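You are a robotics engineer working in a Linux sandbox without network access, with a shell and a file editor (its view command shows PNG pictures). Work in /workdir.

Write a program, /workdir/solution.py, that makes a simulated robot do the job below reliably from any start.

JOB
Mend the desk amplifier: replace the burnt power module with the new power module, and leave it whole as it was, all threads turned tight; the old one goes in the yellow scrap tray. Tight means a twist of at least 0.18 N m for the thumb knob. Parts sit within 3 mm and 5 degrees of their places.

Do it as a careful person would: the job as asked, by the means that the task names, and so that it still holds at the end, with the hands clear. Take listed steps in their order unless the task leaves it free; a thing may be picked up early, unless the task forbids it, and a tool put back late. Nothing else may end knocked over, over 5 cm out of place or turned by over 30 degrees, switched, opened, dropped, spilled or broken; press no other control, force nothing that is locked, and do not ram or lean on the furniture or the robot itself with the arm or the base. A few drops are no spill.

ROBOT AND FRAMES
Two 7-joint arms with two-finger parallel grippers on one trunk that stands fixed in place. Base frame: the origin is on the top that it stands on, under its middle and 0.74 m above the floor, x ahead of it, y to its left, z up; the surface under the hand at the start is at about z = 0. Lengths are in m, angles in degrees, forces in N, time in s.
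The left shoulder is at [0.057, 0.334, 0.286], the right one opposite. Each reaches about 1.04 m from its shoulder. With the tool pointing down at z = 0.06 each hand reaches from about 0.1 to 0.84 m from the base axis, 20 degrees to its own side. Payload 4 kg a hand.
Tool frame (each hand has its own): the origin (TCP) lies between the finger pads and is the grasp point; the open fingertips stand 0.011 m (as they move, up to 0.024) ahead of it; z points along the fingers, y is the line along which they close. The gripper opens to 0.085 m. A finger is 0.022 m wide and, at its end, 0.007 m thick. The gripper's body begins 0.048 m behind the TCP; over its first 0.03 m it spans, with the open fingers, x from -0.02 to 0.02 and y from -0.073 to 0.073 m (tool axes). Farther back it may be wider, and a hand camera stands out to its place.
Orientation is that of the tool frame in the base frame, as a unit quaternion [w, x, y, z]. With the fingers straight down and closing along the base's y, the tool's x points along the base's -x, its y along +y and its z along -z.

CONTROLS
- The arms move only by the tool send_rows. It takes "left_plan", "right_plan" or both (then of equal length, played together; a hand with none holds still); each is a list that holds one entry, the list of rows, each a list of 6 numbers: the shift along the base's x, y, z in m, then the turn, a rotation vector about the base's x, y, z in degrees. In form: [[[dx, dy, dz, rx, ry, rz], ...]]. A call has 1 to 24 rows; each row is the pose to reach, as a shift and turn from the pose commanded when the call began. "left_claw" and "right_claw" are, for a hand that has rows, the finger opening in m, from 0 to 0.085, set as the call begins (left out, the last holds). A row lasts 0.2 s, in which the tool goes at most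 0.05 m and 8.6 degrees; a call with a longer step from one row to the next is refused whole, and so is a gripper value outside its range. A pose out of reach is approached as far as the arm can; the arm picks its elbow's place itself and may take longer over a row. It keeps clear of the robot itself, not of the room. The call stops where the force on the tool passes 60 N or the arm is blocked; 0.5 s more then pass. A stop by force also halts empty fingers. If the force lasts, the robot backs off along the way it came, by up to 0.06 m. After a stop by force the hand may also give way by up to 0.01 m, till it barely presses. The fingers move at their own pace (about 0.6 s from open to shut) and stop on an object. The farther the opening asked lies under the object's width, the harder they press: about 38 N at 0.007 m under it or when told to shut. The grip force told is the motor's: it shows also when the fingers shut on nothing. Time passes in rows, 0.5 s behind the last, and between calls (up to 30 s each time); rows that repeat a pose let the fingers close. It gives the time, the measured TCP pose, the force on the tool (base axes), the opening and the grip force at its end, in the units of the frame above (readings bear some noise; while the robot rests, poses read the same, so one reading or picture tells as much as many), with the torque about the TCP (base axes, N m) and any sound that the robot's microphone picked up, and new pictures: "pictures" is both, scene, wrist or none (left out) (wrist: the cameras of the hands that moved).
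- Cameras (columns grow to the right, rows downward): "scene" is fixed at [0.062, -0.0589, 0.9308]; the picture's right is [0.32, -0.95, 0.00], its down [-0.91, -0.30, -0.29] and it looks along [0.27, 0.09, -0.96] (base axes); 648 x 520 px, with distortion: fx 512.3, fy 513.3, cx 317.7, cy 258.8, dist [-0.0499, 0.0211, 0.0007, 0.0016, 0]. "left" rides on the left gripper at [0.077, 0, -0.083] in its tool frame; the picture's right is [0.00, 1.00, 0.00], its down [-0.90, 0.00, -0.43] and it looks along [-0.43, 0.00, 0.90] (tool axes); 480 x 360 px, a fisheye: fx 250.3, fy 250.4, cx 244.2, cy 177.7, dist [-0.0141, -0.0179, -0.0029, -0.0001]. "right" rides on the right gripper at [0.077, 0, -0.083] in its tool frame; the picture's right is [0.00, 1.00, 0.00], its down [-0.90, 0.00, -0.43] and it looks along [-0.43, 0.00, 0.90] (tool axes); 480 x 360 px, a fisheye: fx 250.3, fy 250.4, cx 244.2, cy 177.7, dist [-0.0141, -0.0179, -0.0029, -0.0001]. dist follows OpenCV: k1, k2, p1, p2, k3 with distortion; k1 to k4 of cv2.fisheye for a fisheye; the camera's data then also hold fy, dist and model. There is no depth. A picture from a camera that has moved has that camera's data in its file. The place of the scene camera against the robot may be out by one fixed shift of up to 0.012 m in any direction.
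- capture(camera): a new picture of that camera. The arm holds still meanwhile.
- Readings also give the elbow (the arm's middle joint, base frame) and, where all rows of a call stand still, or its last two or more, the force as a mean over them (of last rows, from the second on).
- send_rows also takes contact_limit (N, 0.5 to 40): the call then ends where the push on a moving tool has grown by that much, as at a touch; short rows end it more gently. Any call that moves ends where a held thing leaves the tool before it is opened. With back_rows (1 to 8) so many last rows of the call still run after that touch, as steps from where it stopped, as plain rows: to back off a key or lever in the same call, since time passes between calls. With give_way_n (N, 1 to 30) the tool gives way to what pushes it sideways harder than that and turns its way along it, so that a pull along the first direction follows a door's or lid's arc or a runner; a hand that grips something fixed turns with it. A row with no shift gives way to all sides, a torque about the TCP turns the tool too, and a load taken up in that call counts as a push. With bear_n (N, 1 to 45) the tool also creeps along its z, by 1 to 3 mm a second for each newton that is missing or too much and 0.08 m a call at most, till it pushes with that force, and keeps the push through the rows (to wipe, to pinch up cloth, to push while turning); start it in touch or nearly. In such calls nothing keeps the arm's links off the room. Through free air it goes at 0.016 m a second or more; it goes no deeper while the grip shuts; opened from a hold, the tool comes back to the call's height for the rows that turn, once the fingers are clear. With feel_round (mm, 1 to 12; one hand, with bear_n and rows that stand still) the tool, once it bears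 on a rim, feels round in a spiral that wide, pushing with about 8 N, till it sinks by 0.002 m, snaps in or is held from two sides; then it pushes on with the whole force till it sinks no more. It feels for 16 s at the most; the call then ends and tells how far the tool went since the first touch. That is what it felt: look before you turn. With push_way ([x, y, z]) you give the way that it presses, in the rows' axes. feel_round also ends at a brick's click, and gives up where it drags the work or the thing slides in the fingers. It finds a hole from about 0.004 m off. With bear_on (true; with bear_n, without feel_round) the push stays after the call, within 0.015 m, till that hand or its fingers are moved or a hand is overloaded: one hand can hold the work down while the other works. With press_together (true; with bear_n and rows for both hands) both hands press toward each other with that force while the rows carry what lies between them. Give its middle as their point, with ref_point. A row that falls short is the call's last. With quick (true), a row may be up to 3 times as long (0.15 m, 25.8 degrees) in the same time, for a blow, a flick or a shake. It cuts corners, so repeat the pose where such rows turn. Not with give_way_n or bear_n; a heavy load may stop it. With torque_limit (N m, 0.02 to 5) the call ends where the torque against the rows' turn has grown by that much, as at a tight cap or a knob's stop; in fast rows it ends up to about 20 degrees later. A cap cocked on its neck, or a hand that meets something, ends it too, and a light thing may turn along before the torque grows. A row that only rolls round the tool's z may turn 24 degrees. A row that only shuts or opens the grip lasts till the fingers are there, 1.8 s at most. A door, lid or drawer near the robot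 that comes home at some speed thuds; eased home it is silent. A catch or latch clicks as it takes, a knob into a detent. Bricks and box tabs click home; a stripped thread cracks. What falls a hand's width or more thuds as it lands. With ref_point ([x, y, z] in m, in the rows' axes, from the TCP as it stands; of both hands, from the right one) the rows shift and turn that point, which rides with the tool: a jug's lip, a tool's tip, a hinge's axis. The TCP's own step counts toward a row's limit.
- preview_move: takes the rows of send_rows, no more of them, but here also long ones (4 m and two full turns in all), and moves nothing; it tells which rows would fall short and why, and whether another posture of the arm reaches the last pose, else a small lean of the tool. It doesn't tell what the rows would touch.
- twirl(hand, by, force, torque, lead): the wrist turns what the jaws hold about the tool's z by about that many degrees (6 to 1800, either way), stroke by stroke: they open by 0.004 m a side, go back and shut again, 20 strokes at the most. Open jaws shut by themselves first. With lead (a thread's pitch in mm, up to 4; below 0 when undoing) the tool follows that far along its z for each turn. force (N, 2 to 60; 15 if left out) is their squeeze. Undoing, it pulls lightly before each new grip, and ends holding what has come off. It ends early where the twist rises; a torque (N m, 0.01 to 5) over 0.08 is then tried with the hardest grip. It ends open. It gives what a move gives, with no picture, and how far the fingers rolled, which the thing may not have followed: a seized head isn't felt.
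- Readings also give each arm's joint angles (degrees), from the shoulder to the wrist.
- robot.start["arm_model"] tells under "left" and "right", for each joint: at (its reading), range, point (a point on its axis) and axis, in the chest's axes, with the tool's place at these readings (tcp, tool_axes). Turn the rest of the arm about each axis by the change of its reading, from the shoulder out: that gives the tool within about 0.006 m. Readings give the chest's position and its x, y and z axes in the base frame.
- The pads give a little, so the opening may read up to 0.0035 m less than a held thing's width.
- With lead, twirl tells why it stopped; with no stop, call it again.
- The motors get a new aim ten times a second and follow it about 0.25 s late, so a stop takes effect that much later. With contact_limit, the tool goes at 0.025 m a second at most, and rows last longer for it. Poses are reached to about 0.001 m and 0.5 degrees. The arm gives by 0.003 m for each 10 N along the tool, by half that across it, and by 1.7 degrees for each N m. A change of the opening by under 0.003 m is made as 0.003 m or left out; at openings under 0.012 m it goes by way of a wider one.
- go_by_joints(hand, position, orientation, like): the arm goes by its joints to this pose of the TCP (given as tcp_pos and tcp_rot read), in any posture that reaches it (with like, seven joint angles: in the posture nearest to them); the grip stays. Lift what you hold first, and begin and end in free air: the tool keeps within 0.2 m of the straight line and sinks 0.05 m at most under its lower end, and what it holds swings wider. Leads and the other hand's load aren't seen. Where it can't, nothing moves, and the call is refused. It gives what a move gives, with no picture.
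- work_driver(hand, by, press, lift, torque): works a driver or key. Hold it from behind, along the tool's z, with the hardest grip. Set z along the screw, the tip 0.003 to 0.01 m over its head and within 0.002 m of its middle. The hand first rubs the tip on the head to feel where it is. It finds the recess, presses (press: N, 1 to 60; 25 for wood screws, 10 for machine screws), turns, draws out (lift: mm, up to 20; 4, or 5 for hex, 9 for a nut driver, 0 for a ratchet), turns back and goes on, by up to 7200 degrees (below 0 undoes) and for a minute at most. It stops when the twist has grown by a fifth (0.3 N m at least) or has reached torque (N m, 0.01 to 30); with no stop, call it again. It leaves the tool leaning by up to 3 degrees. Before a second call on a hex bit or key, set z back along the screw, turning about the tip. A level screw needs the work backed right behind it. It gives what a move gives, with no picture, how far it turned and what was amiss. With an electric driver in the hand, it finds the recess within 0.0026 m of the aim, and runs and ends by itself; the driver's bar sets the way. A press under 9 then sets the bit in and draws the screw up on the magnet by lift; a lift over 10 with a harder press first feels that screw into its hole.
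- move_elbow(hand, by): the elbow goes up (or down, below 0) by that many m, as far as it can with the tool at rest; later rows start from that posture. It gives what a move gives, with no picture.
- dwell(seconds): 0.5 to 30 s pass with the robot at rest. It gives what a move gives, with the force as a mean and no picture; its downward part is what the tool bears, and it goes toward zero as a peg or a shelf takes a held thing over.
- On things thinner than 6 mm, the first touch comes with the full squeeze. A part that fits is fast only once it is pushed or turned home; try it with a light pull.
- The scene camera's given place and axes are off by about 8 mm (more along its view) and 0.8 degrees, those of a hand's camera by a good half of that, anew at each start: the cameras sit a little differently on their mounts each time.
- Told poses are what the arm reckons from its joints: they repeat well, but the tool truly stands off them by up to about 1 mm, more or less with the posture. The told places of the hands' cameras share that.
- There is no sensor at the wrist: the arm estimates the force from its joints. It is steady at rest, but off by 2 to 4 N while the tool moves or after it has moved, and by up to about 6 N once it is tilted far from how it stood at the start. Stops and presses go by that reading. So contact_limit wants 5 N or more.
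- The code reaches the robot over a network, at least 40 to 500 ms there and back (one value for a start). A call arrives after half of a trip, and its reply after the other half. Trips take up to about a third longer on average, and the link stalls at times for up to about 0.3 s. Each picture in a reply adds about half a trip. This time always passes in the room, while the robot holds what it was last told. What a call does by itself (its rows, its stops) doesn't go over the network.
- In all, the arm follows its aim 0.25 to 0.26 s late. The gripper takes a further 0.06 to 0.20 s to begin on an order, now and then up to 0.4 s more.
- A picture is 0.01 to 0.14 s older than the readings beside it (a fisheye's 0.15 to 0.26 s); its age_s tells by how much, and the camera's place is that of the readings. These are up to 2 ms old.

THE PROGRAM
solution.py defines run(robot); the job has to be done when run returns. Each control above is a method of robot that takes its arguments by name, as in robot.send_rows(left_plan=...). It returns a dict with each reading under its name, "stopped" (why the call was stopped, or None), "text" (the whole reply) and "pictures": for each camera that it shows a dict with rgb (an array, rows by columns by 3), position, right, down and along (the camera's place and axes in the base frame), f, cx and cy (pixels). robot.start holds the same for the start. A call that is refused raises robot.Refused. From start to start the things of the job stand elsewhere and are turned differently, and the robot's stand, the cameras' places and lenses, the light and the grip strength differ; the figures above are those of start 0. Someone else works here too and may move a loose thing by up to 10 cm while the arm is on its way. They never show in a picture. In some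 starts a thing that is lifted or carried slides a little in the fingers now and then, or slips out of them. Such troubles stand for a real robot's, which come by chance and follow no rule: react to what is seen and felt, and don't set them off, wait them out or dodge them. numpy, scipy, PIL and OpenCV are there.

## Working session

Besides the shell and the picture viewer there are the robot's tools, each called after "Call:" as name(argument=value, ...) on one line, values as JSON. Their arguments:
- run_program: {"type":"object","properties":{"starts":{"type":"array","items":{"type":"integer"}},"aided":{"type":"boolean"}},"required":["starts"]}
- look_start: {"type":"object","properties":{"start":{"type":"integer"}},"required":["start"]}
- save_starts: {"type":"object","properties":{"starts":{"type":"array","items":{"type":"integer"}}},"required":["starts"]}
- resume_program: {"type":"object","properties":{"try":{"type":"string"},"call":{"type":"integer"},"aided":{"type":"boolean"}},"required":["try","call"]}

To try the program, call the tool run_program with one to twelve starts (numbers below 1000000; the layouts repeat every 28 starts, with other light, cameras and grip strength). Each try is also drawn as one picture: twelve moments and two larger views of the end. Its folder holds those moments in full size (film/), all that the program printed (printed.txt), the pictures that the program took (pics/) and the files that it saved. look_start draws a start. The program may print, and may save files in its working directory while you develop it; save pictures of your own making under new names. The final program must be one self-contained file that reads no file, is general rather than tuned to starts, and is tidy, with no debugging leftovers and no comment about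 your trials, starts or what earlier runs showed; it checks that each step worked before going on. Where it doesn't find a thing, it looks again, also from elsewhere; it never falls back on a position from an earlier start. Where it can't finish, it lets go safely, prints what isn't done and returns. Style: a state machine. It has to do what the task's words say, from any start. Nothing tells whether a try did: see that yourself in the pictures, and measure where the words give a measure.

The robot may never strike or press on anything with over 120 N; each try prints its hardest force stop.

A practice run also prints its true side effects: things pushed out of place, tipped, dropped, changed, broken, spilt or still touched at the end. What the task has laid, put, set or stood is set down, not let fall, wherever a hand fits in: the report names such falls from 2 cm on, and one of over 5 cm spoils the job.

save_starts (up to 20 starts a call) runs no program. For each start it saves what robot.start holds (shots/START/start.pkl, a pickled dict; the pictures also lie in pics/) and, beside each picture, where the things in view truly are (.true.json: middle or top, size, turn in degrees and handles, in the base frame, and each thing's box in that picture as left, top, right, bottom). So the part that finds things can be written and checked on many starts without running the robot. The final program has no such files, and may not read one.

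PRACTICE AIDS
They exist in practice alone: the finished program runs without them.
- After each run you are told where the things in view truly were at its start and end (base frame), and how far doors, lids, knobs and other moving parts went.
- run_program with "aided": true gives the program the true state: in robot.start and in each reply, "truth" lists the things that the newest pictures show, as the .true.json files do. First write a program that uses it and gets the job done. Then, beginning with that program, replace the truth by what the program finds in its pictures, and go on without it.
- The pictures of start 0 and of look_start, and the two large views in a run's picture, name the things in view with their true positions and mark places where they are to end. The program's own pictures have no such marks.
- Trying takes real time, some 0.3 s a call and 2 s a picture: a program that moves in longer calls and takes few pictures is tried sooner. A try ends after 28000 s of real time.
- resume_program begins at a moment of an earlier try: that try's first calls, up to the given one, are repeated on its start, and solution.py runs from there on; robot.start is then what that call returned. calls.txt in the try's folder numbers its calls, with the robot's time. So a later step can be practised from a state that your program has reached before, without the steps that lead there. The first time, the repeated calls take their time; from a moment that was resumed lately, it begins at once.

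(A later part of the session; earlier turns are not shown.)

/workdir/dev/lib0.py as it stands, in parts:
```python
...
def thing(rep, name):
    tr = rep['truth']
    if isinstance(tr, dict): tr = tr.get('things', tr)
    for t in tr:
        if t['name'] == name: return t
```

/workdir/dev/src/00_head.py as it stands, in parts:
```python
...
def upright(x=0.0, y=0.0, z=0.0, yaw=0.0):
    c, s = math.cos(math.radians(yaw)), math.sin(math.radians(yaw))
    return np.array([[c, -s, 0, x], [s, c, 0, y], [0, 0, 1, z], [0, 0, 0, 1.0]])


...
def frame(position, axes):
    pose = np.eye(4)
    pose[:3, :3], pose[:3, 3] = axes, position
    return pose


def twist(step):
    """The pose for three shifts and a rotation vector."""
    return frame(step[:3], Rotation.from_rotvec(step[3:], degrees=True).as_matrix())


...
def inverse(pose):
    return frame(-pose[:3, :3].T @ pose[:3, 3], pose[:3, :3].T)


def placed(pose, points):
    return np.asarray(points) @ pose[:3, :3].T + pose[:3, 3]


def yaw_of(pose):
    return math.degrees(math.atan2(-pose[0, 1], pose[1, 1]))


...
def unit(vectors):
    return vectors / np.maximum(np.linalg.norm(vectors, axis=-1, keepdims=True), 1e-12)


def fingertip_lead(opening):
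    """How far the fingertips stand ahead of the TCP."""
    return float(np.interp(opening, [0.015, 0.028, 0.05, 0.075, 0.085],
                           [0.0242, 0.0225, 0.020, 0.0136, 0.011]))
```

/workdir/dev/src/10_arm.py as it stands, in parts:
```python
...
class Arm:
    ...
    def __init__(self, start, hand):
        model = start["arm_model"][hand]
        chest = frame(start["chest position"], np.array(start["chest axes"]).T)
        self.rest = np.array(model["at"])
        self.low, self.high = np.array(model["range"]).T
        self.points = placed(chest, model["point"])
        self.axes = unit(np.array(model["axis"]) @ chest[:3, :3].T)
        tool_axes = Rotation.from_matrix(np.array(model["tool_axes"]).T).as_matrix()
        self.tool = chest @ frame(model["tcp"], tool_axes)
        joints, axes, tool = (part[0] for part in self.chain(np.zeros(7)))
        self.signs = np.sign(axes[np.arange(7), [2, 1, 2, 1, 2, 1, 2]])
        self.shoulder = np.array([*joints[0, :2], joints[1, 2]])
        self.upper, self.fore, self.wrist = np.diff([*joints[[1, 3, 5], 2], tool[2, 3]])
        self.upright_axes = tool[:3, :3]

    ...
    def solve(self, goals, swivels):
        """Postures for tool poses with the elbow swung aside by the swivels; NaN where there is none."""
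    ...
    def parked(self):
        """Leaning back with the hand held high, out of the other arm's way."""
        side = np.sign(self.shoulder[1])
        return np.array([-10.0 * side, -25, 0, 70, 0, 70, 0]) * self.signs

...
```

```bash
cd /workdir/dev/src && sed -i 's/\[-10.0 \* side, -25, 0, 70, 0, 70, 0\]/[-2.0 * side, -25, 0, 70, 0, 70, 0]/' 10_arm.py && cat > 20_view.py <<'E'
# ---------------------------------------------------------------- seeing

def hidden_by(eye, points, pose, boxes):
    """Which points a box (low corner, high corner, in the pose's frame) hides from the eye."""
    back = inverse(pose)
    start = placed(back, eye)
    ray = placed(back, points) - start
    ray[np.abs(ray) < 1e-9] = 1e-9
    hidden = np.zeros(len(ray), bool)
    for low, high in boxes:
        a, b = (low - start) / ray, (high - start) / ray
        enter, leave = np.minimum(a, b).max(axis=1), np.maximum(a, b).min(axis=1)
        hidden |= (enter < leave) & (enter < 0.995) & (leave > 0)
    return hidden


class View:
    """A picture from a hand's fisheye camera."""

    def __init__(self, picture, hand):
        self.hand, self.tool = hand, hand.tool
        self.rgb = np.asarray(picture["rgb"], np.float32)
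        self.told = frame(picture["position"], np.column_stack([picture[k] for k in ("right", "down", "along")]))
        self.focal = np.array([picture["f"], picture["fy"]])
        self.centre = np.array([picture["cx"], picture["cy"]])
        self.bend = picture["dist"]
        half, tip = hand.opening / 2, fingertip_lead(hand.opening)
        self.gripper = [((-0.04, -0.06, -0.2), (0.028, 0.06, -0.048))]
        for side in (-1, 1):
            for x, inner, outer, front in ((0.014, -0.003, 0.011, 0.002), (0.02, -0.001, 0.02, -0.025),
                                           (0.022, -0.001, 0.075 - half, -0.04)):
                near, far = sorted((side * (half + inner), side * (half + outer)))
                self.gripper.append(((-x, near, -0.08), (x, far, tip + front)))
        self.load = None if hand.load is None else (self.tool @ hand.load_pose, hand.load.solids)

    @property
    def camera(self):
        return self.told @ self.hand.mount

    def pixels(self, points, camera=None):
        x, y, z = placed(inverse(self.camera if camera is None else camera), points).T
        off_axis = np.maximum(np.hypot(x, y), 1e-9)
        angle = np.arctan2(off_axis, z)
        radius = angle * (1 + sum(k * angle ** (2 * n + 2) for n, k in enumerate(self.bend)))
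        return self.centre + self.focal * np.column_stack([x, y]) * (radius / off_axis)[:, None]

    def shows(self, points, past_load=False):
        """Which points are in the picture and not behind the gripper or what it holds."""
        camera, spots = self.camera, self.pixels(points)
        height, width = self.rgb.shape[:2]
        seen = np.all((spots > 4) & (spots < [width - 5, height - 5]), axis=1)
        seen &= unit(points - camera[:3, 3]) @ camera[:3, 2] > math.cos(math.radians(56))
        seen &= ~hidden_by(camera[:3, 3], points, self.tool, self.gripper)
        if self.load is not None and not past_load:
            seen &= ~hidden_by(camera[:3, 3], points, *self.load)
        return seen

    def colours(self, spots):
        """Colours at a two-dimensional array of picture places."""
        return cv2.remap(self.rgb, spots.astype(np.float32), None, cv2.INTER_CUBIC, borderMode=cv2.BORDER_REPLICATE)


STEP, LINE = 0, 1
BRIGHT, NOT_RED, DARK_BLUE = (0.7, 0.3, 0.0), (-1.0, 0.8, 0.2), (0.0, -0.4, -0.6)


def marks(points, outward, colour, kind=STEP, drop=0.0):
    """Rows that describe an edge: where it runs, and that this mix of colours rises outward or peaks on it.

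    With a drop the edge is that of a wall so high: seen from outside, the wall's foot makes the outline.
    """
    points = np.asarray(points, float)
    rest = np.broadcast_to([*colour, kind, drop], (len(points), 5))
    return np.hstack([points, np.broadcast_to(outward, points.shape), rest])


def straight(a, b, colour, kind=STEP, drop=0.0, spacing=0.003):
    """An edge from a to b; outward is to its right, seen from above."""
    way = np.subtract(b, a)
    count = max(2, round(np.linalg.norm(way) / spacing))
    points = a + way * np.linspace(0.5 / count, 1 - 0.5 / count, count)[:, None]
    return marks(points, unit(np.cross(way, [0, 0, 1])), colour, kind, drop)


def rectangle(half_x, half_y, z, colour, kind=STEP, drop=0.0, spacing=0.003, middle=(0, 0)):
    corners = np.array([(1, -1, 0), (1, 1, 0), (-1, 1, 0), (-1, -1, 0)]) * [half_x, half_y, 0] + [*middle, z]
    ends = [(a + 0.002 * unit(b - a), b - 0.002 * unit(b - a)) for a, b in zip(corners, np.roll(corners, -1, 0))]
    return np.vstack([straight(a, b, colour, kind, drop, spacing) for a, b in ends])


def circle(radius, z, colour, drop=0.0, count=24, middle=(0, 0)):
    angles = np.linspace(0, 2 * np.pi, count, endpoint=False)
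    outward = np.column_stack([np.cos(angles), np.sin(angles), np.zeros(count)])
    return marks(radius * outward + [*middle, z], outward, colour, drop=drop)


@dataclass
class Match:
    """Edge points of a thing, and where a picture shows them."""
    view: View
    points: np.ndarray
    spots: np.ndarray
    normals: np.ndarray
    expected: int

    def misses(self, pose, camera=None):
        return np.sum((self.view.pixels(placed(pose, self.points), camera) - self.spots) * self.normals, axis=1)

    def support(self, pose):
        """The share of the edge points in view that lie where the pose puts them."""
        return np.sum(np.abs(self.misses(pose)) < 0.9) / max(self.expected, 12)


def match_edges(view, edges, solids, pose, reach, held=False):
    """Search the picture across each edge, up to reach pixels from where the pose puts it."""
    eye = view.camera[:3, 3]
    points, outward = edges[:, :3].copy(), edges[:, 3:6]
    facing = np.sum((placed(inverse(pose), eye) - points) * outward, axis=1) > 0
    points[:, 2] -= edges[:, 10] * facing
    world = placed(pose, points)
    seen = view.shows(world, held) & ~hidden_by(eye, world, pose, solids)
    edges, points, outward, world = edges[seen], points[seen], outward[seen], world[seen]
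    if not len(points):
        return Match(view, points, np.zeros((0, 2)), np.zeros((0, 2)), 0)
    spots = view.pixels(world)
    along = unit(view.pixels(placed(pose, points + 5e-4 * np.cross([0, 0, 1], outward))) - spots)
    normals = along[:, ::-1] * [1, -1]
    normals *= np.sign(np.sum((view.pixels(placed(pose, points + 5e-4 * outward)) - spots) * normals, axis=1))[:, None]
    taps = np.arange(-3.5, 3.6, 0.5)
    offsets = np.arange(-reach - 4, reach + 4.1, 0.5)
    across = spots[:, None] + offsets[:, None] * normals[:, None]
    colours = sum(view.colours(across + shift * along[:, None]) for shift in (-1.2, 0, 1.2)) / 3
    windows = np.lib.stride_tricks.sliding_window_view(np.einsum("nkc,nc->nk", colours, edges[:, 6:9]), len(taps), 1)
    bell = np.exp(-taps ** 2 / 2)
    step, line = taps * bell, (1 - taps ** 2) * bell
    line -= line.mean()
    kernels = np.array([2 * kernel / np.abs(kernel).sum() for kernel in (step, line)])
    response = np.einsum("nkt,nt->nk", windows, kernels[edges[:, 9].astype(int)])
    offsets = offsets[len(taps) // 2 + 1:-(len(taps) // 2 + 1)]
    before, middle, after = response[:, :-2], response[:, 1:-1], response[:, 2:]
    peaks = np.where((middle > before) & (middle >= after), middle, 0) * np.exp(-(offsets / reach) ** 2)
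    pick = np.arange(len(points)), peaks.argmax(axis=1)
    found = (peaks[pick] > 0) & (middle[pick] > 1.5 + 0.025 * colours.mean(axis=(1, 2)))
    curve = np.minimum(before[pick] - 2 * middle[pick] + after[pick], -1e-6)
    offset = offsets[pick[1]] + 0.25 * (before[pick] - after[pick]) / curve
    return Match(view, points[found], (spots + offset[:, None] * normals)[found], normals[found], len(points))


def solve_robustly(misses, spread, scale, guess=None):
    """Parameters that bring the misses (pixels) to zero; they are expected within spread of zero."""
    spread = np.asarray(spread, float)
    units = np.zeros(len(spread)) if guess is None else guess / spread
    now = misses(units * spread)
    slopes = np.column_stack([(misses((units + 1e-3 * row) * spread) - now) * 1e3 for row in np.eye(len(spread))])
    base = now - slopes @ units
    for width in scale * np.array([8, 4, 2, 1, 1, 1]):
        weights = 1 / (1 + ((base + slopes @ units) / width) ** 2) ** 2
        weighted = slopes.T * weights
        units = np.linalg.solve(weighted @ slopes + np.eye(len(spread)), -weighted @ base)
    return units * spread


ON_GROUND = (0.03, 0.03, 3e-4, 0.02, 0.02, 30)


def fit_pose(views, thing, pose, spread=ON_GROUND, reaches=(10, 5, 2.5, 1.5), held=False):
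    """Refine a thing's pose on its edges; gives the pose and the share of edges that bear it out."""
    step = np.zeros(6)
    for reach in reaches:
        edges = thing.outline if reach > 3 else thing.edges
        matches = [match_edges(view, edges, thing.solids, pose @ twist(step), reach, held) for view in views]
        step = solve_robustly(lambda s: np.concatenate([m.misses(pose @ twist(s)) for m in matches]),
                              spread, 0.4 * reach, step)
    pose = pose @ twist(step)
    return pose, float(np.mean([match.support(pose) for match in matches]))


def fit_mount(stations, thing, poses):
    """How the camera truly sits, from groups of views between which the hand only turned about its axis."""
    hand = stations[0][0].hand
    spread = [0.006] * 3 + [0.6] * 3 + [0.02, 0.02, 5e-4, 0.2, 0.2, 10] * len(stations)
    matches = []
    for number, (views, pose) in enumerate(zip(stations, poses)):
        for view in views:
            own = fit_pose([view], thing, pose, (0.02, 0.02, 0.008, 0.6, 0.6, 10), (14, 8, 4, 2.5))[0]
            matches.append((number, match_edges(view, thing.edges, thing.solids, own, 1.5)))

    def misses(values):
        mount = hand.mount @ twist(values[:6])
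        moved = [pose @ twist(step) for pose, step in zip(poses, values[6:].reshape(-1, 6))]
        return np.concatenate([match.misses(moved[number], match.view.told @ mount) for number, match in matches])

    values = None
    for scale in (6, 1.5, 0.7):
        values = solve_robustly(misses, spread, scale, values)
    support = np.sum(np.abs(misses(values)) < 0.9) / max(sum(match.expected for _, match in matches), 12)
    return hand.mount @ twist(values[:6]), support


E
cd /workdir; cat > dev/vis.py <<'E'
# dev helpers: load sources and logged views
import pickle,glob,os,sys
def load_src(*names):
    fs=sorted(glob.glob('/workdir/dev/src/*.py'))
    return ''.join(open(f).read() for f in fs if not names or os.path.basename(f)[:2] in names)
exec(load_src('00','10','20','22','24'))
np.set_printoptions(precision=4,suppress=True,linewidth=200)
class Stub:
    def __init__(s,name): s.name=name; s.mount=np.eye(4); s.load=None; s.load_pose=None
STUB={h:Stub(h) for h in HANDS}
def old_views(run):
    L=pickle.load(open(f'/workdir/runs/{run}/log.pkl','rb')); out=[]
    for tag,r in L:
        if not tag.startswith('snap'): continue
        for h in HANDS:
            if h in r['pictures'] and tag.split(':')[1]==h:
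                st=STUB[h]; w,x,y,z=r[h+'_tcp_rot']; st.tool=frame(r[h+'_tcp_pos'],Rotation.from_quat([x,y,z,w]).as_matrix()); st.opening=r[h+'_gripper_width']
                v=View(r['pictures'][h],st); v.tag=tag; v.truth={t['name']:t for t in r.get('truth',[])}; v.op=st.opening; out.append(v)
    return out
def tpose(v,name,z=0):
    t=v.truth[name]; return upright(t['centre'][0],t['centre'][1],z,t['yaw'])
def desc(p): 
    return '(%.4f %.4f %.4f) yaw %.2f tilt %.2f'%(*p[:3,3],yaw_of(p),np.degrees(np.arccos(np.clip(abs(p[2,2]),-1,1))))
def draw(v,thing,pose,S=3,reach=2.5,held=False,im=None):
    if im is None: im=cv2.resize(v.rgb[...,::-1].clip(0,255).astype(np.uint8),None,fx=S,fy=S,interpolation=cv2.INTER_CUBIC)
    m=match_edges(v,thing.edges,thing.solids,pose,reach,held); r=m.misses(pose)
    for p,q,e in zip(v.pixels(placed(pose,m.points)),m.spots,r):
        c=lambda a:tuple(int(round(x)) for x in (a+0.5)*S-0.5)
        cv2.circle(im,c(p),1,(0,255,0) if abs(e)<0.9 else (0,0,255),-1)
        if abs(e)>=0.9: cv2.line(im,c(p),c(q),(0,255,255),1)
    return im
def ortho(v,pose,z,hx,hy,res=0.0002,grid=0.01,gain=1):
    xs=np.arange(-hx,hx,res); ys=np.arange(hy,-hy,-res); X,Y=np.meshgrid(xs,ys)
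    P=placed(pose,np.stack([X,Y,0*X+z],-1).reshape(-1,3))
    im=(v.colours(v.pixels(P).reshape(*X.shape,2))[...,::-1]*gain).clip(0,255).astype(np.uint8).copy()
    for g in np.arange(-0.2,0.2001,grid):
        for h in np.arange(-0.2,0.2001,grid):
            cv2.circle(im,(int(round((g+hx)/res)),int(round((hy-h)/res))),2 if abs(g)<1e-6 or abs(h)<1e-6 else 1,(0,255,255),-1)
    return im
def sheet(ims,cols,out='/workdir/tmp/m1.png'):
    H=max(i.shape[0] for i in ims); W=max(i.shape[1] for i in ims)
    ims=[cv2.copyMakeBorder(i,0,H-i.shape[0],0,W-i.shape[1],0) for i in ims]
    while len(ims)%cols: ims.append(np.zeros_like(ims[0]))
    cv2.imwrite(out,np.vstack([np.hstack(ims[i:i+cols]) for i in range(0,len(ims),cols)]))
E
touch dev/src/22_things.py dev/src/24_find.py
cat > dev/t1.py <<'E'
exec(open('/workdir/dev/vis.py').read())
for run in ['004_start0','006_start0','007_start0','008_start0','009_start0','011_start0','013_start0','014_start0']:
    for i,v in enumerate(old_views(run)): print(run[:3],i,v.tag,desc(v.tool),v.op,[ (n[:9],t['centre'],t['yaw']) for n,t in v.truth.items() if n in('amplifier lid','new power module','thumb knob','amplifier case')][:4])
E
python3 dev/t1.py | cut -c1-260
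```

```text
004 0 snap:right: (0.2465 0.0046 0.2198) yaw 0.11 tilt 0.11 0.0853 [('amplifier', [0.247, 0.004, 0.04], -78.0), ('amplifier', [0.247, 0.004, 0.055], -78.0), ('new power', [0.21, -0.174, 0.018], -38.0), ('thumb kno', [0.247, 0.004, 0.075], -78.0)]
004 1 snap:right: (0.2475 0.0037 0.1309) yaw 11.59 tilt 0.11 0.0853 [('amplifier', [0.247, 0.004, 0.04], -78.0), ('amplifier', [0.247, 0.004, 0.055], -78.0), ('new power', [0.21, -0.174, 0.018], -38.0), ('thumb kno', [0.247, 0.004, 0.075], -78.0)]
004 2 snap:right: (0.2469 0.0035 0.1047) yaw 12.06 tilt 0.11 0.0503 [('amplifier', [0.247, 0.004, 0.04], -78.0), ('amplifier', [0.247, 0.004, 0.055], -78.0), ('new power', [0.21, -0.174, 0.018], -38.0), ('thumb kno', [0.247, 0.004, 0.075], -78.0)]
004 3 snap:right: (0.2466 0.0044 0.0921) yaw 12.06 tilt 0.26 0.05 [('amplifier', [0.247, 0.004, 0.04], -78.0), ('amplifier', [0.247, 0.004, 0.055], -78.0), ('new power', [0.21, -0.174, 0.018], -38.0), ('thumb kno', [0.247, 0.004, 0.075], -78.0)]
004 4 snap:right: (0.2468 0.0039 0.0924) yaw 12.06 tilt 0.34 0.0279 [('amplifier', [0.247, 0.004, 0.04], -78.0), ('amplifier', [0.247, 0.004, 0.055], -78.0), ('new power', [0.21, -0.174, 0.018], -38.0), ('thumb kno', [0.247, 0.004, 0.075], -78.0)]
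004 5 snap:right: (0.2469 0.0036 0.0950) yaw 12.06 tilt 0.81 0.0415 [('amplifier', [0.247, 0.004, 0.04], -78.0), ('amplifier', [0.247, 0.004, 0.055], -78.0), ('new power', [0.21, -0.174, 0.018], -38.0), ('thumb kno', [0.247, 0.004, 0.077], -79.0)]
006 0 snap:left: (0.2464 0.0038 0.1593) yaw 11.93 tilt 0.16 0.0853 [('amplifier', [0.247, 0.003, 0.04], -78.0), ('amplifier', [0.247, 0.004, 0.055], -78.0), ('new power', [0.21, -0.174, 0.018], -38.0), ('thumb kno', [0.33, -0.2, 0.007], -93.0)]
006 1 snap:left: (0.2475 0.0048 0.1111) yaw 12.06 tilt 0.11 0.0751 [('amplifier', [0.247, 0.003, 0.04], -78.0), ('amplifier', [0.247, 0.004, 0.055], -78.0), ('new power', [0.21, -0.174, 0.018], -38.0), ('thumb kno', [0.33, -0.2, 0.007], -93.0)]
006 2 snap:left: (0.2467 0.0034 0.0666) yaw 11.93 tilt 0.00 0.0751 [('amplifier', [0.247, 0.003, 0.04], -78.0), ('amplifier', [0.247, 0.004, 0.055], -78.0), ('new power', [0.21, -0.174, 0.018], -38.0), ('thumb kno', [0.33, -0.2, 0.007], -93.0)]
006 3 snap:left: (0.2472 0.0040 0.0754) yaw 11.93 tilt 0.00 0.052 [('amplifier', [0.247, 0.003, 0.04], -78.0), ('amplifier', [0.247, 0.004, 0.055], -78.0), ('new power', [0.21, -0.174, 0.018], -38.0), ('thumb kno', [0.33, -0.2, 0.007], -93.0)]
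006 4 snap:left: (0.2469 0.0038 0.0848) yaw 11.93 tilt 0.11 0.052 [('amplifier', [0.247, 0.003, 0.04], -78.0), ('amplifier', [0.247, 0.004, 0.064], -78.0), ('new power', [0.21, -0.174, 0.018], -38.0), ('thumb kno', [0.33, -0.2, 0.007], -93.0)]
006 5 snap:left: (0.2471 0.0039 0.1366) yaw 11.93 tilt 0.16 0.052 [('amplifier', [0.247, 0.003, 0.04], -78.0), ('amplifier', [0.247, 0.004, 0.116], -78.0), ('new power', [0.21, -0.174, 0.018], -38.0), ('thumb kno', [0.33, -0.2, 0.007], -93.0)]
006 6 snap:right: (0.2600 -0.0198 0.1596) yaw 12.06 tilt 0.16 0.0496 [('amplifier', [0.247, 0.003, 0.04], -78.0), ('amplifier', [0.35, 0.199, 0.179], -78.0), ('new power', [0.21, -0.174, 0.018], -38.0), ('thumb kno', [0.33, -0.2, 0.007], -93.0)]
006 7 snap:right: (0.2710 -0.0306 0.1098) yaw 12.06 tilt 0.34 0.0496 [('amplifier', [0.247, 0.003, 0.04], -78.0), ('amplifier', [0.35, 0.199, 0.179], -78.0), ('new power', [0.21, -0.174, 0.018], -38.0), ('thumb kno', [0.33, -0.2, 0.007], -93.0)]
006 8 snap:right: (0.2493 -0.0394 0.1109) yaw 101.93 tilt 0.41 0.0496 [('amplifier', [0.247, 0.003, 0.04], -78.0), ('amplifier', [0.35, 0.199, 0.179], -78.0), ('new power', [0.21, -0.174, 0.018], -38.0), ('thumb kno', [0.33, -0.2, 0.007], -93.0)]
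007 0 snap:right: (0.2471 0.0037 0.1300) yaw -78.07 tilt 0.26 0.0496 [('amplifier', [0.247, 0.003, 0.04], -78.0), ('amplifier', [0.35, 0.38, 0.305], -78.0), ('new power', [0.21, -0.174, 0.018], -38.0), ('thumb kno', [0.33, -0.2, 0.007], -93.0)]
007 1 snap:right: (0.2593 -0.0555 0.1003) yaw -78.07 tilt 0.26 0.0456 [('amplifier', [0.247, 0.003, 0.04], -78.0), ('amplifier', [0.35, 0.38, 0.305], -78.0), ('new power', [0.21, -0.174, 0.018], -38.0), ('thumb kno', [0.33, -0.2, 0.007], -93.0)]
007 2 snap:right: (0.2522 -0.0362 0.0846) yaw -78.07 tilt 0.26 0.0456 [('amplifier', [0.247, 0.003, 0.04], -78.0), ('amplifier', [0.35, 0.38, 0.305], -78.0), ('new power', [0.21, -0.174, 0.018], -38.0), ('thumb kno', [0.33, -0.2, 0.007], -93.0)]
007 3 snap:right: (0.2526 -0.0365 0.0527) yaw -77.66 tilt 0.16 0.0456 [('amplifier', [0.247, 0.003, 0.04], -78.0), ('amplifier', [0.35, 0.38, 0.305], -78.0), ('new power', [0.21, -0.174, 0.018], -38.0), ('thumb kno', [0.33, -0.2, 0.007], -93.0)]
007 4 snap:right: (0.2512 -0.0366 0.0532) yaw -77.66 tilt 0.73 0.0258 [('amplifier', [0.247, 0.003, 0.04], -78.0), ('amplifier', [0.35, 0.38, 0.305], -78.0), ('new power', [0.21, -0.174, 0.018], -38.0), ('thumb kno', [0.33, -0.2, 0.007], -93.0)]
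007 5 snap:right: (0.2516 -0.0366 0.0532) yaw -77.50 tilt 0.57 0.0258 [('amplifier', [0.247, 0.003, 0.04], -78.0), ('amplifier', [0.35, 0.38, 0.305], -78.0), ('new power', [0.21, -0.174, 0.018], -38.0), ('thumb kno', [0.33, -0.2, 0.007], -93.0)]
007 6 snap:right: (0.2523 -0.0363 0.0571) yaw -77.50 tilt 0.57 0.0258 [('amplifier', [0.247, 0.004, 0.04], -78.0), ('amplifier', [0.35, 0.38, 0.305], -78.0), ('new power', [0.21, -0.174, 0.018], -38.0), ('thumb kno', [0.33, -0.2, 0.007], -93.0)]
007 7 snap:right: (0.2524 -0.0365 0.0592) yaw -77.57 tilt 0.49 0.0258 [('amplifier', [0.247, 0.004, 0.04], -78.0), ('amplifier', [0.35, 0.38, 0.305], -78.0), ('new power', [0.21, -0.174, 0.018], -38.0), ('thumb kno', [0.33, -0.2, 0.007], -93.0)]
007 8 snap:right: (0.2525 -0.0364 0.0608) yaw -77.57 tilt 0.49 0.0258 [('amplifier', [0.247, 0.004, 0.04], -78.0), ('amplifier', [0.35, 0.38, 0.305], -78.0), ('new power', [0.21, -0.174, 0.018], -38.0), ('thumb kno', [0.33, -0.2, 0.007], -93.0)]
007 9 snap:right: (0.2523 -0.0363 0.0628) yaw -77.57 tilt 0.49 0.0258 [('amplifier', [0.247, 0.004, 0.04], -78.0), ('amplifier', [0.35, 0.38, 0.305], -78.0), ('new power', [0.21, -0.174, 0.018], -38.0), ('thumb kno', [0.33, -0.2, 0.007], -93.0)]
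007 10 snap:right: (0.2530 -0.0364 0.0646) yaw -77.57 tilt 0.49 0.0258 [('amplifier', [0.247, 0.004, 0.04], -78.0), ('amplifier', [0.35, 0.38, 0.305], -78.0), ('new power', [0.21, -0.174, 0.018], -38.0), ('thumb kno', [0.33, -0.2, 0.007], -93.0)]
007 11 snap:right: (0.2533 -0.0364 0.0674) yaw -77.57 tilt 0.49 0.0258 [('amplifier', [0.247, 0.004, 0.04], -78.0), ('amplifier', [0.35, 0.38, 0.305], -78.0), ('new power', [0.21, -0.174, 0.018], -38.0), ('thumb kno', [0.33, -0.2, 0.007], -93.0)]
007 12 snap:right: (0.2534 -0.0365 0.0690) yaw -77.57 tilt 0.49 0.0258 [('amplifier', [0.247, 0.004, 0.04], -78.0), ('amplifier', [0.35, 0.38, 0.305], -78.0), ('new power', [0.21, -0.174, 0.018], -38.0), ('thumb kno', [0.33, -0.2, 0.007], -93.0)]
007 13 snap:right: (0.2515 -0.0356 0.0909) yaw -78.23 tilt 0.36 0.0258 [('amplifier', [0.247, 0.004, 0.04], -78.0), ('amplifier', [0.35, 0.38, 0.305], -78.0), ('new power', [0.21, -0.174, 0.018], -38.0), ('thumb kno', [0.33, -0.2, 0.007], -93.0)]
007 14 snap:right: (0.2522 -0.0371 0.1498) yaw -78.07 tilt 0.26 0.0258 [('amplifier', [0.247, 0.004, 0.04], -78.0), ('amplifier', [0.35, 0.38, 0.305], -78.0), ('new power', [0.21, -0.174, 0.018], -38.0), ('thumb kno', [0.33, -0.2, 0.007], -93.0)]
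008 0 snap:right:tray (0.2507 0.1964 0.1504) yaw -78.07 tilt 0.26 0.0258 [('amplifier', [0.247, 0.004, 0.04], -78.0), ('amplifier', [0.35, 0.38, 0.305], -78.0), ('new power', [0.21, -0.174, 0.018], -38.0), ('thumb kno', [0.33, -0.2, 0.007], -93.0)]
008 1 snap:right:tray (0.2494 0.1947 0.1207) yaw -78.07 tilt 0.11 0.0459 [('amplifier', [0.247, 0.004, 0.04], -78.0), ('amplifier', [0.35, 0.38, 0.305], -78.0), ('new power', [0.21, -0.174, 0.018], -38.0), ('thumb kno', [0.33, -0.2, 0.007], -93.0)]
008 2 snap:left:lidhand (0.3687 0.3198 0.0496) yaw -77.66 tilt 0.11 0.052 [('amplifier', [0.247, 0.004, 0.04], -78.0), ('amplifier', [0.369, 0.32, 0.026], -168.0), ('new power', [0.21, -0.174, 0.018], -38.0), ('thumb kno', [0.33, -0.2, 0.007], -93.0)]
008 3 snap:left:lid (0.3700 0.3202 0.1202) yaw -78.23 tilt 0.00 0.0802 [('amplifier', [0.247, 0.004, 0.04], -78.0), ('amplifier', [0.37, 0.32, 0.013], -168.0), ('new power', [0.21, -0.174, 0.018], -38.0), ('thumb kno', [0.33, -0.2, 0.007], -93.0)]
008 4 snap:left:case (0.2276 -0.0008 0.1300) yaw -168.18 tilt 0.16 0.0802 [('amplifier', [0.247, 0.004, 0.04], -78.0), ('amplifier', [0.37, 0.32, 0.013], -168.0), ('new power', [0.21, -0.174, 0.018], -38.0), ('thumb kno', [0.33, -0.2, 0.007], -93.0)]
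008 5 snap:left:case (0.2364 -0.0137 0.1308) yaw -123.03 tilt 0.11 0.0802 [('amplifier', [0.247, 0.004, 0.04], -78.0), ('amplifier', [0.37, 0.32, 0.013], -168.0), ('new power', [0.21, -0.174, 0.018], -38.0), ('thumb kno', [0.33, -0.2, 0.007], -93.0)]
008 6 snap:left:case (0.2511 -0.0162 0.1298) yaw -77.66 tilt 0.32 0.0802 [('amplifier', [0.247, 0.004, 0.04], -78.0), ('amplifier', [0.37, 0.32, 0.013], -168.0), ('new power', [0.21, -0.174, 0.018], -38.0), ('thumb kno', [0.33, -0.2, 0.007], -93.0)]
008 7 snap:left:case (0.2635 -0.0072 0.1298) yaw -33.10 tilt 0.11 0.0802 [('amplifier', [0.247, 0.004, 0.04], -78.0), ('amplifier', [0.37, 0.32, 0.013], -168.0), ('new power', [0.21, -0.174, 0.018], -38.0), ('thumb kno', [0.33, -0.2, 0.007], -93.0)]
008 8 snap:left:case (0.2667 0.0078 0.1298) yaw 12.29 tilt 0.11 0.0802 [('amplifier', [0.247, 0.004, 0.04], -78.0), ('amplifier', [0.37, 0.32, 0.013], -168.0), ('new power', [0.21, -0.174, 0.018], -38.0), ('thumb kno', [0.33, -0.2, 0.007], -93.0)]
008 9 snap:left:case (0.2583 0.0205 0.1302) yaw 57.13 tilt 0.16 0.0802 [('amplifier', [0.247, 0.004, 0.04], -78.0), ('amplifier', [0.37, 0.32, 0.013], -168.0), ('new power', [0.21, -0.174, 0.018], -38.0), ('thumb kno', [0.33, -0.2, 0.007], -93.0)]
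008 10 snap:left:case (0.2768 -0.0023 0.1053) yaw 57.13 tilt 0.16 0.0802 [('amplifier', [0.247, 0.004, 0.04], -78.0), ('amplifier', [0.37, 0.32, 0.013], -168.0), ('new power', [0.21, -0.174, 0.018], -38.0), ('thumb kno', [0.33, -0.2, 0.007], -93.0)]
008 11 snap:left:case (0.2943 -0.0271 0.1057) yaw 12.06 tilt 0.11 0.0802 [('amplifier', [0.247, 0.004, 0.04], -78.0), ('amplifier', [0.37, 0.32, 0.013], -168.0), ('new power', [0.21, -0.174, 0.018], -38.0), ('thumb kno', [0.33, -0.2, 0.007], -93.0)]
008 12 snap:left:case (0.2640 -0.0747 0.1043) yaw -78.23 tilt 0.16 0.0802 [('amplifier', [0.247, 0.004, 0.04], -78.0), ('amplifier', [0.37, 0.32, 0.013], -168.0), ('new power', [0.21, -0.174, 0.018], -38.0), ('thumb kno', [0.33, -0.2, 0.007], -93.0)]
008 13 snap:left:case (0.2163 -0.0439 0.1039) yaw -168.07 tilt 0.11 0.0802 [('amplifier', [0.247, 0.004, 0.04], -78.0), ('amplifier', [0.37, 0.32, 0.013], -168.0), ('new power', [0.21, -0.174, 0.018], -38.0), ('thumb kno', [0.33, -0.2, 0.007], -93.0)]
009 0 snap:left:module (0.2001 -0.1756 0.0857) yaw -172.89 tilt 0.16 0.0802 [('amplifier', [0.247, 0.004, 0.04], -78.0), ('amplifier', [0.37, 0.32, 0.013], -168.0), ('new power', [0.21, -0.174, 0.018], -38.0), ('thumb kno', [0.33, -0.2, 0.007], -93.0)]
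009 1 snap:left:module (0.2035 -0.1821 0.0853) yaw -128.20 tilt 0.41 0.0802 [('amplifier', [0.247, 0.004, 0.04], -78.0), ('amplifier', [0.37, 0.32, 0.013], -168.0), ('new power', [0.21, -0.174, 0.018], -38.0), ('thumb kno', [0.33, -0.2, 0.007], -93.0)]
009 2 snap:left:module (0.2110 -0.1840 0.0850) yaw -83.19 tilt 0.11 0.0802 [('amplifier', [0.247, 0.004, 0.04], -78.0), ('amplifier', [0.37, 0.32, 0.013], -168.0), ('new power', [0.21, -0.174, 0.018], -38.0), ('thumb kno', [0.33, -0.2, 0.007], -93.0)]
009 3 snap:left:module (0.2185 -0.1799 0.0845) yaw -37.92 tilt 0.00 0.0802 [('amplifier', [0.247, 0.004, 0.04], -78.0), ('amplifier', [0.37, 0.32, 0.013], -168.0), ('new power', [0.21, -0.174, 0.018], -38.0), ('thumb kno', [0.33, -0.2, 0.007], -93.0)]
009 4 snap:left:module (0.2192 -0.1726 0.0851) yaw 7.11 tilt 0.11 0.0802 [('amplifier', [0.247, 0.004, 0.04], -78.0), ('amplifier', [0.37, 0.32, 0.013], -168.0), ('new power', [0.21, -0.174, 0.018], -38.0), ('thumb kno', [0.33, -0.2, 0.007], -93.0)]
009 5 snap:left:module (0.2163 -0.1661 0.0848) yaw 51.95 tilt 0.11 0.0802 [('amplifier', [0.247, 0.004, 0.04], -78.0), ('amplifier', [0.37, 0.32, 0.013], -168.0), ('new power', [0.21, -0.174, 0.018], -38.0), ('thumb kno', [0.33, -0.2, 0.007], -93.0)]
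009 6 snap:left:module (0.2091 -0.1736 0.0858) yaw -38.07 tilt 0.46 0.0462 [('amplifier', [0.247, 0.004, 0.04], -78.0), ('amplifier', [0.37, 0.32, 0.013], -168.0), ('new power', [0.21, -0.174, 0.018], -38.0), ('thumb kno', [0.33, -0.2, 0.007], -93.0)]
009 7 snap:left:module (0.2076 -0.1775 0.0455) yaw -38.07 tilt 0.26 0.0462 [('amplifier', [0.247, 0.004, 0.04], -78.0), ('amplifier', [0.37, 0.32, 0.013], -168.0), ('new power', [0.21, -0.174, 0.018], -38.0), ('thumb kno', [0.33, -0.2, 0.007], -93.0)]
009 8 snap:left:module (0.2076 -0.1774 0.0456) yaw -38.07 tilt 0.26 0.0258 [('amplifier', [0.247, 0.004, 0.04], -78.0), ('amplifier', [0.37, 0.32, 0.013], -168.0), ('new power', [0.21, -0.174, 0.018], -38.0), ('thumb kno', [0.33, -0.2, 0.007], -93.0)]
009 9 snap:left:modhand (0.2078 -0.1768 0.1407) yaw -38.07 tilt 0.36 0.0258 [('amplifier', [0.247, 0.004, 0.04], -78.0), ('amplifier', [0.37, 0.32, 0.013], -168.0), ('new power', [0.21, -0.174, 0.113], -38.0), ('thumb kno', [0.33, -0.2, 0.007], -93.0)]
009 10 snap:left:modhand (0.2511 -0.0367 0.1396) yaw -78.30 tilt 0.11 0.0258 [('amplifier', [0.247, 0.004, 0.04], -78.0), ('amplifier', [0.37, 0.32, 0.013], -168.0), ('new power', [0.255, -0.036, 0.112], -78.0), ('thumb kno', [0.33, -0.2, 0.007], -93.0)]
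009 11 snap:left:modhand (0.2517 -0.0366 0.0749) yaw -77.66 tilt 0.00 0.0258 [('amplifier', [0.247, 0.004, 0.04], -78.0), ('amplifier', [0.37, 0.32, 0.013], -168.0), ('new power', [0.256, -0.035, 0.047], -78.0), ('thumb kno', [0.33, -0.2, 0.007], -93.0)]
011 0 snap:left:seated (0.2504 -0.0362 0.1100) yaw -77.98 tilt 0.41 0.0459 [('amplifier', [0.247, 0.004, 0.04], -78.0), ('amplifier', [0.37, 0.32, 0.013], -168.0), ('new power', [0.256, -0.035, 0.025], -78.0), ('thumb kno', [0.33, -0.2, 0.007], -93.0)]
011 1 snap:left:lid (0.3697 0.3202 0.0996) yaw 101.77 tilt 0.23 0.0748 [('amplifier', [0.247, 0.004, 0.04], -78.0), ('amplifier', [0.37, 0.32, 0.013], -168.0), ('new power', [0.256, -0.035, 0.025], -78.0), ('thumb kno', [0.33, -0.2, 0.007], -93.0)]
011 2 snap:left:lid (0.3700 0.3204 0.0364) yaw 102.34 tilt 0.23 0.0748 [('amplifier', [0.247, 0.004, 0.04], -78.0), ('amplifier', [0.37, 0.32, 0.013], -168.0), ('new power', [0.256, -0.035, 0.025], -78.0), ('thumb kno', [0.33, -0.2, 0.007], -93.0)]
011 3 snap:left:lid (0.3697 0.3203 0.0367) yaw 102.34 tilt 0.36 0.052 [('amplifier', [0.247, 0.004, 0.04], -78.0), ('amplifier', [0.37, 0.32, 0.013], -168.0), ('new power', [0.256, -0.035, 0.025], -78.0), ('thumb kno', [0.33, -0.2, 0.007], -93.0)]
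011 4 snap:left:lidhand (0.3701 0.3196 0.2997) yaw 101.70 tilt 0.11 0.052 [('amplifier', [0.247, 0.004, 0.04], -78.0), ('amplifier', [0.37, 0.319, 0.272], -168.0), ('new power', [0.256, -0.035, 0.025], -78.0), ('thumb kno', [0.33, -0.2, 0.007], -93.0)]
011 5 snap:left:lidhand (0.2469 0.0038 0.2000) yaw -168.29 tilt 0.26 0.052 [('amplifier', [0.247, 0.004, 0.04], -78.0), ('amplifier', [0.247, 0.004, 0.172], -78.0), ('new power', [0.256, -0.035, 0.025], -78.0), ('thumb kno', [0.33, -0.2, 0.007], -93.0)]
011 6 snap:left:lidhand (0.2468 0.0039 0.1250) yaw -167.71 tilt 0.26 0.052 [('amplifier', [0.247, 0.004, 0.04], -78.0), ('amplifier', [0.247, 0.004, 0.097], -78.0), ('new power', [0.256, -0.035, 0.025], -78.0), ('thumb kno', [0.33, -0.2, 0.007], -93.0)]
011 7 snap:left: (0.2468 0.0038 0.1201) yaw -165.07 tilt 0.34 0.052 [('amplifier', [0.247, 0.004, 0.04], -78.0), ('amplifier', [0.247, 0.004, 0.092], -75.0), ('new power', [0.256, -0.035, 0.025], -78.0), ('thumb kno', [0.33, -0.2, 0.007], -93.0)]
013 0 snap:left:closed (0.2434 0.0033 0.1266) yaw -168.41 tilt 0.11 0.0751 [('amplifier', [0.243, 0.004, 0.04], -78.0), ('amplifier', [0.244, 0.004, 0.055], -78.0), ('thumb kno', [0.33, -0.2, 0.007], -93.0)]
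013 1 snap:left:closed (0.2319 -0.0130 0.1250) yaw -123.28 tilt 0.00 0.0751 [('amplifier', [0.243, 0.004, 0.04], -78.0), ('amplifier', [0.244, 0.004, 0.055], -78.0), ('thumb kno', [0.33, -0.2, 0.007], -93.0)]
013 2 snap:left:closed (0.2239 -0.0003 0.1251) yaw -167.83 tilt 0.11 0.0751 [('amplifier', [0.243, 0.004, 0.04], -78.0), ('amplifier', [0.244, 0.004, 0.055], -78.0), ('thumb kno', [0.33, -0.2, 0.007], -93.0)]
013 3 snap:left:closed (0.2258 0.0152 0.1246) yaw 147.23 tilt 0.11 0.0751 [('amplifier', [0.243, 0.004, 0.04], -78.0), ('amplifier', [0.244, 0.004, 0.055], -78.0), ('thumb kno', [0.33, -0.2, 0.007], -93.0)]
013 4 snap:left:closed (0.2393 0.0234 0.1248) yaw 102.18 tilt 0.11 0.0751 [('amplifier', [0.243, 0.004, 0.04], -78.0), ('amplifier', [0.244, 0.004, 0.055], -78.0), ('thumb kno', [0.33, -0.2, 0.007], -93.0)]
013 5 snap:left:knob (0.3299 -0.2001 0.1195) yaw 102.18 tilt 0.11 0.0751 [('amplifier', [0.243, 0.004, 0.04], -78.0), ('amplifier', [0.244, 0.004, 0.055], -78.0), ('thumb kno', [0.33, -0.2, 0.007], -93.0)]
013 6 snap:left:knob (0.3299 -0.2005 0.0604) yaw 101.70 tilt 0.11 0.0503 [('amplifier', [0.243, 0.004, 0.04], -78.0), ('amplifier', [0.244, 0.004, 0.055], -78.0), ('thumb kno', [0.394, -0.21, 0.007], -93.0)]
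013 7 snap:left:knob (0.3305 -0.1994 0.0238) yaw 102.18 tilt 0.41 0.05 [('amplifier', [0.243, 0.004, 0.04], -78.0), ('amplifier', [0.244, 0.004, 0.055], -78.0), ('thumb kno', [0.426, -0.215, 0.007], -93.0)]
013 8 snap:left:knob (0.3306 -0.1992 0.0243) yaw 102.18 tilt 0.41 0.0153 [('amplifier', [0.243, 0.004, 0.04], -78.0), ('amplifier', [0.244, 0.004, 0.055], -78.0), ('thumb kno', [0.426, -0.215, 0.007], -93.0)]
013 9 snap:left:knobhand (0.3299 -0.2001 0.1305) yaw 102.18 tilt 0.36 0.0153 [('amplifier', [0.243, 0.004, 0.04], -78.0), ('amplifier', [0.244, 0.004, 0.055], -78.0), ('thumb kno', [0.426, -0.215, 0.007], -93.0)]
013 10 snap:left:knobhand (0.2426 0.0038 0.1305) yaw 102.18 tilt 0.36 0.0153 [('amplifier', [0.243, 0.004, 0.04], -78.0), ('amplifier', [0.244, 0.004, 0.055], -78.0), ('thumb kno', [0.426, -0.215, 0.007], -93.0)]
013 11 snap:left:on (0.2430 0.0038 0.0922) yaw 102.09 tilt 0.16 0.0153 [('amplifier', [0.243, 0.004, 0.04], -78.0), ('amplifier', [0.244, 0.004, 0.055], -78.0), ('thumb kno', [0.426, -0.215, 0.007], -93.0)]
014 0 snap:left:knob (0.4261 -0.2147 0.1201) yaw 102.09 tilt 0.11 0.05 [('amplifier', [0.243, 0.004, 0.04], -78.0), ('amplifier', [0.244, 0.004, 0.055], -78.0), ('thumb kno', [0.426, -0.215, 0.007], -93.0)]
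014 1 snap:left:knob (0.4255 -0.2154 0.0599) yaw 102.09 tilt 0.11 0.05 [('amplifier', [0.243, 0.004, 0.04], -78.0), ('amplifier', [0.244, 0.004, 0.055], -78.0), ('thumb kno', [0.426, -0.215, 0.007], -93.0)]
014 2 snap:left:knob (0.4263 -0.2146 0.0241) yaw 101.77 tilt 0.11 0.0503 [('amplifier', [0.243, 0.004, 0.04], -78.0), ('amplifier', [0.244, 0.004, 0.055], -78.0), ('thumb kno', [0.426, -0.215, 0.007], -93.0)]
014 3 snap:left:knob (0.4266 -0.2143 0.0238) yaw 101.93 tilt 0.11 0.0272 [('amplifier', [0.243, 0.004, 0.04], -78.0), ('amplifier', [0.244, 0.004, 0.055], -78.0), ('thumb kno', [0.427, -0.215, 0.007], -93.0)]
014 4 snap:left:knobhand (0.4258 -0.2152 0.1305) yaw 101.93 tilt 0.11 0.0272 [('amplifier', [0.243, 0.004, 0.04], -78.0), ('amplifier', [0.244, 0.004, 0.055], -78.0), ('thumb kno', [0.426, -0.215, 0.114], -93.0)]
014 5 snap:left:knobhand (0.2430 0.0045 0.1299) yaw 101.93 tilt 0.11 0.0272 [('amplifier', [0.243, 0.004, 0.04], -78.0), ('amplifier', [0.244, 0.004, 0.055], -78.0), ('thumb kno', [0.243, 0.005, 0.113], -93.0)]
014 6 snap:left:on (0.2432 0.0039 0.1037) yaw 102.02 tilt 0.11 0.0269 [('amplifier', [0.241, 0.006, 0.04], -78.0), ('amplifier', [0.241, 0.006, 0.055], -78.0), ('thumb kno', [0.243, 0.004, 0.087], -93.0)]
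```

```bash
cd /workdir; cat > dev/t1.py <<'E'
exec(open('/workdir/dev/vis.py').read())
class Th: pass
lid=Th(); lid.outline=lid.edges=rectangle(0.075,0.055,0.055,BRIGHT,drop=0.002); lid.solids=[((-0.027,-0.046,0.05),(0.027,0.046,0.069))]
V=old_views('013_start0')[:5]
p=tpose(V[0],'amplifier lid'); p[0,3]=0.2435
for v in V:
    q,s=fit_pose([v],lid,p,(0.02,0.02,0.008,0.6,0.6,10),(14,8,4,2.5,1.5)); print(desc(q),s)
m,s=fit_mount([V],lid,[p]); print(m[:3,3],Rotation.from_matrix(m[:3,:3]).as_rotvec(degrees=True),s)
STUB['left'].mount=m
for v in V:
    q,s=fit_pose([v],lid,p,(0.02,0.02,0.008,0.6,0.6,10),(14,8,4,2.5,1.5)); print(desc(q),s)
q,s=fit_pose(V,lid,p); print(desc(q),s)
sheet([ortho(V[0],q,0.055,0.085,0.065,gain=1.8),ortho(V[4],q,0.055,0.085,0.065,gain=1.8),ortho(V[0],q,0.068,0.085,0.065,gain=1.8),ortho(V[4],q,0.068,0.085,0.065,gain=1.8)],2)
E
python3 dev/t1.py
```

```text
(0.2510 0.0033 0.0021) yaw -78.28 tilt 0.31 0.9915966386554622
(0.2499 0.0087 0.0025) yaw -78.46 tilt 0.46 0.9024390243902439
(0.2510 0.0034 0.0029) yaw -78.38 tilt 0.42 0.7557251908396947
(0.2484 -0.0012 0.0030) yaw -78.37 tilt 0.45 0.9272727272727272
(0.2433 -0.0022 0.0028) yaw -78.41 tilt 0.33 0.8590604026845637
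[-0.001   0.0032  0.005 ] [-0.4413 -0.4031 -0.1612] 0.8914835164835165
(0.2441 0.0045 -0.0004) yaw -78.26 tilt 0.16 0.9914529914529915
(0.2442 0.0046 -0.0002) yaw -78.49 tilt 0.09 0.901840490797546
(0.2440 0.0045 0.0002) yaw -78.38 tilt 0.03 0.7480314960629921
(0.2443 0.0045 0.0003) yaw -78.38 tilt 0.19 0.9316770186335404
(0.2443 0.0046 -0.0000) yaw -78.46 tilt 0.17 0.8717948717948718
(0.2442 0.0046 0.0000) yaw -78.40 tilt 0.00 0.8915970997599644
```

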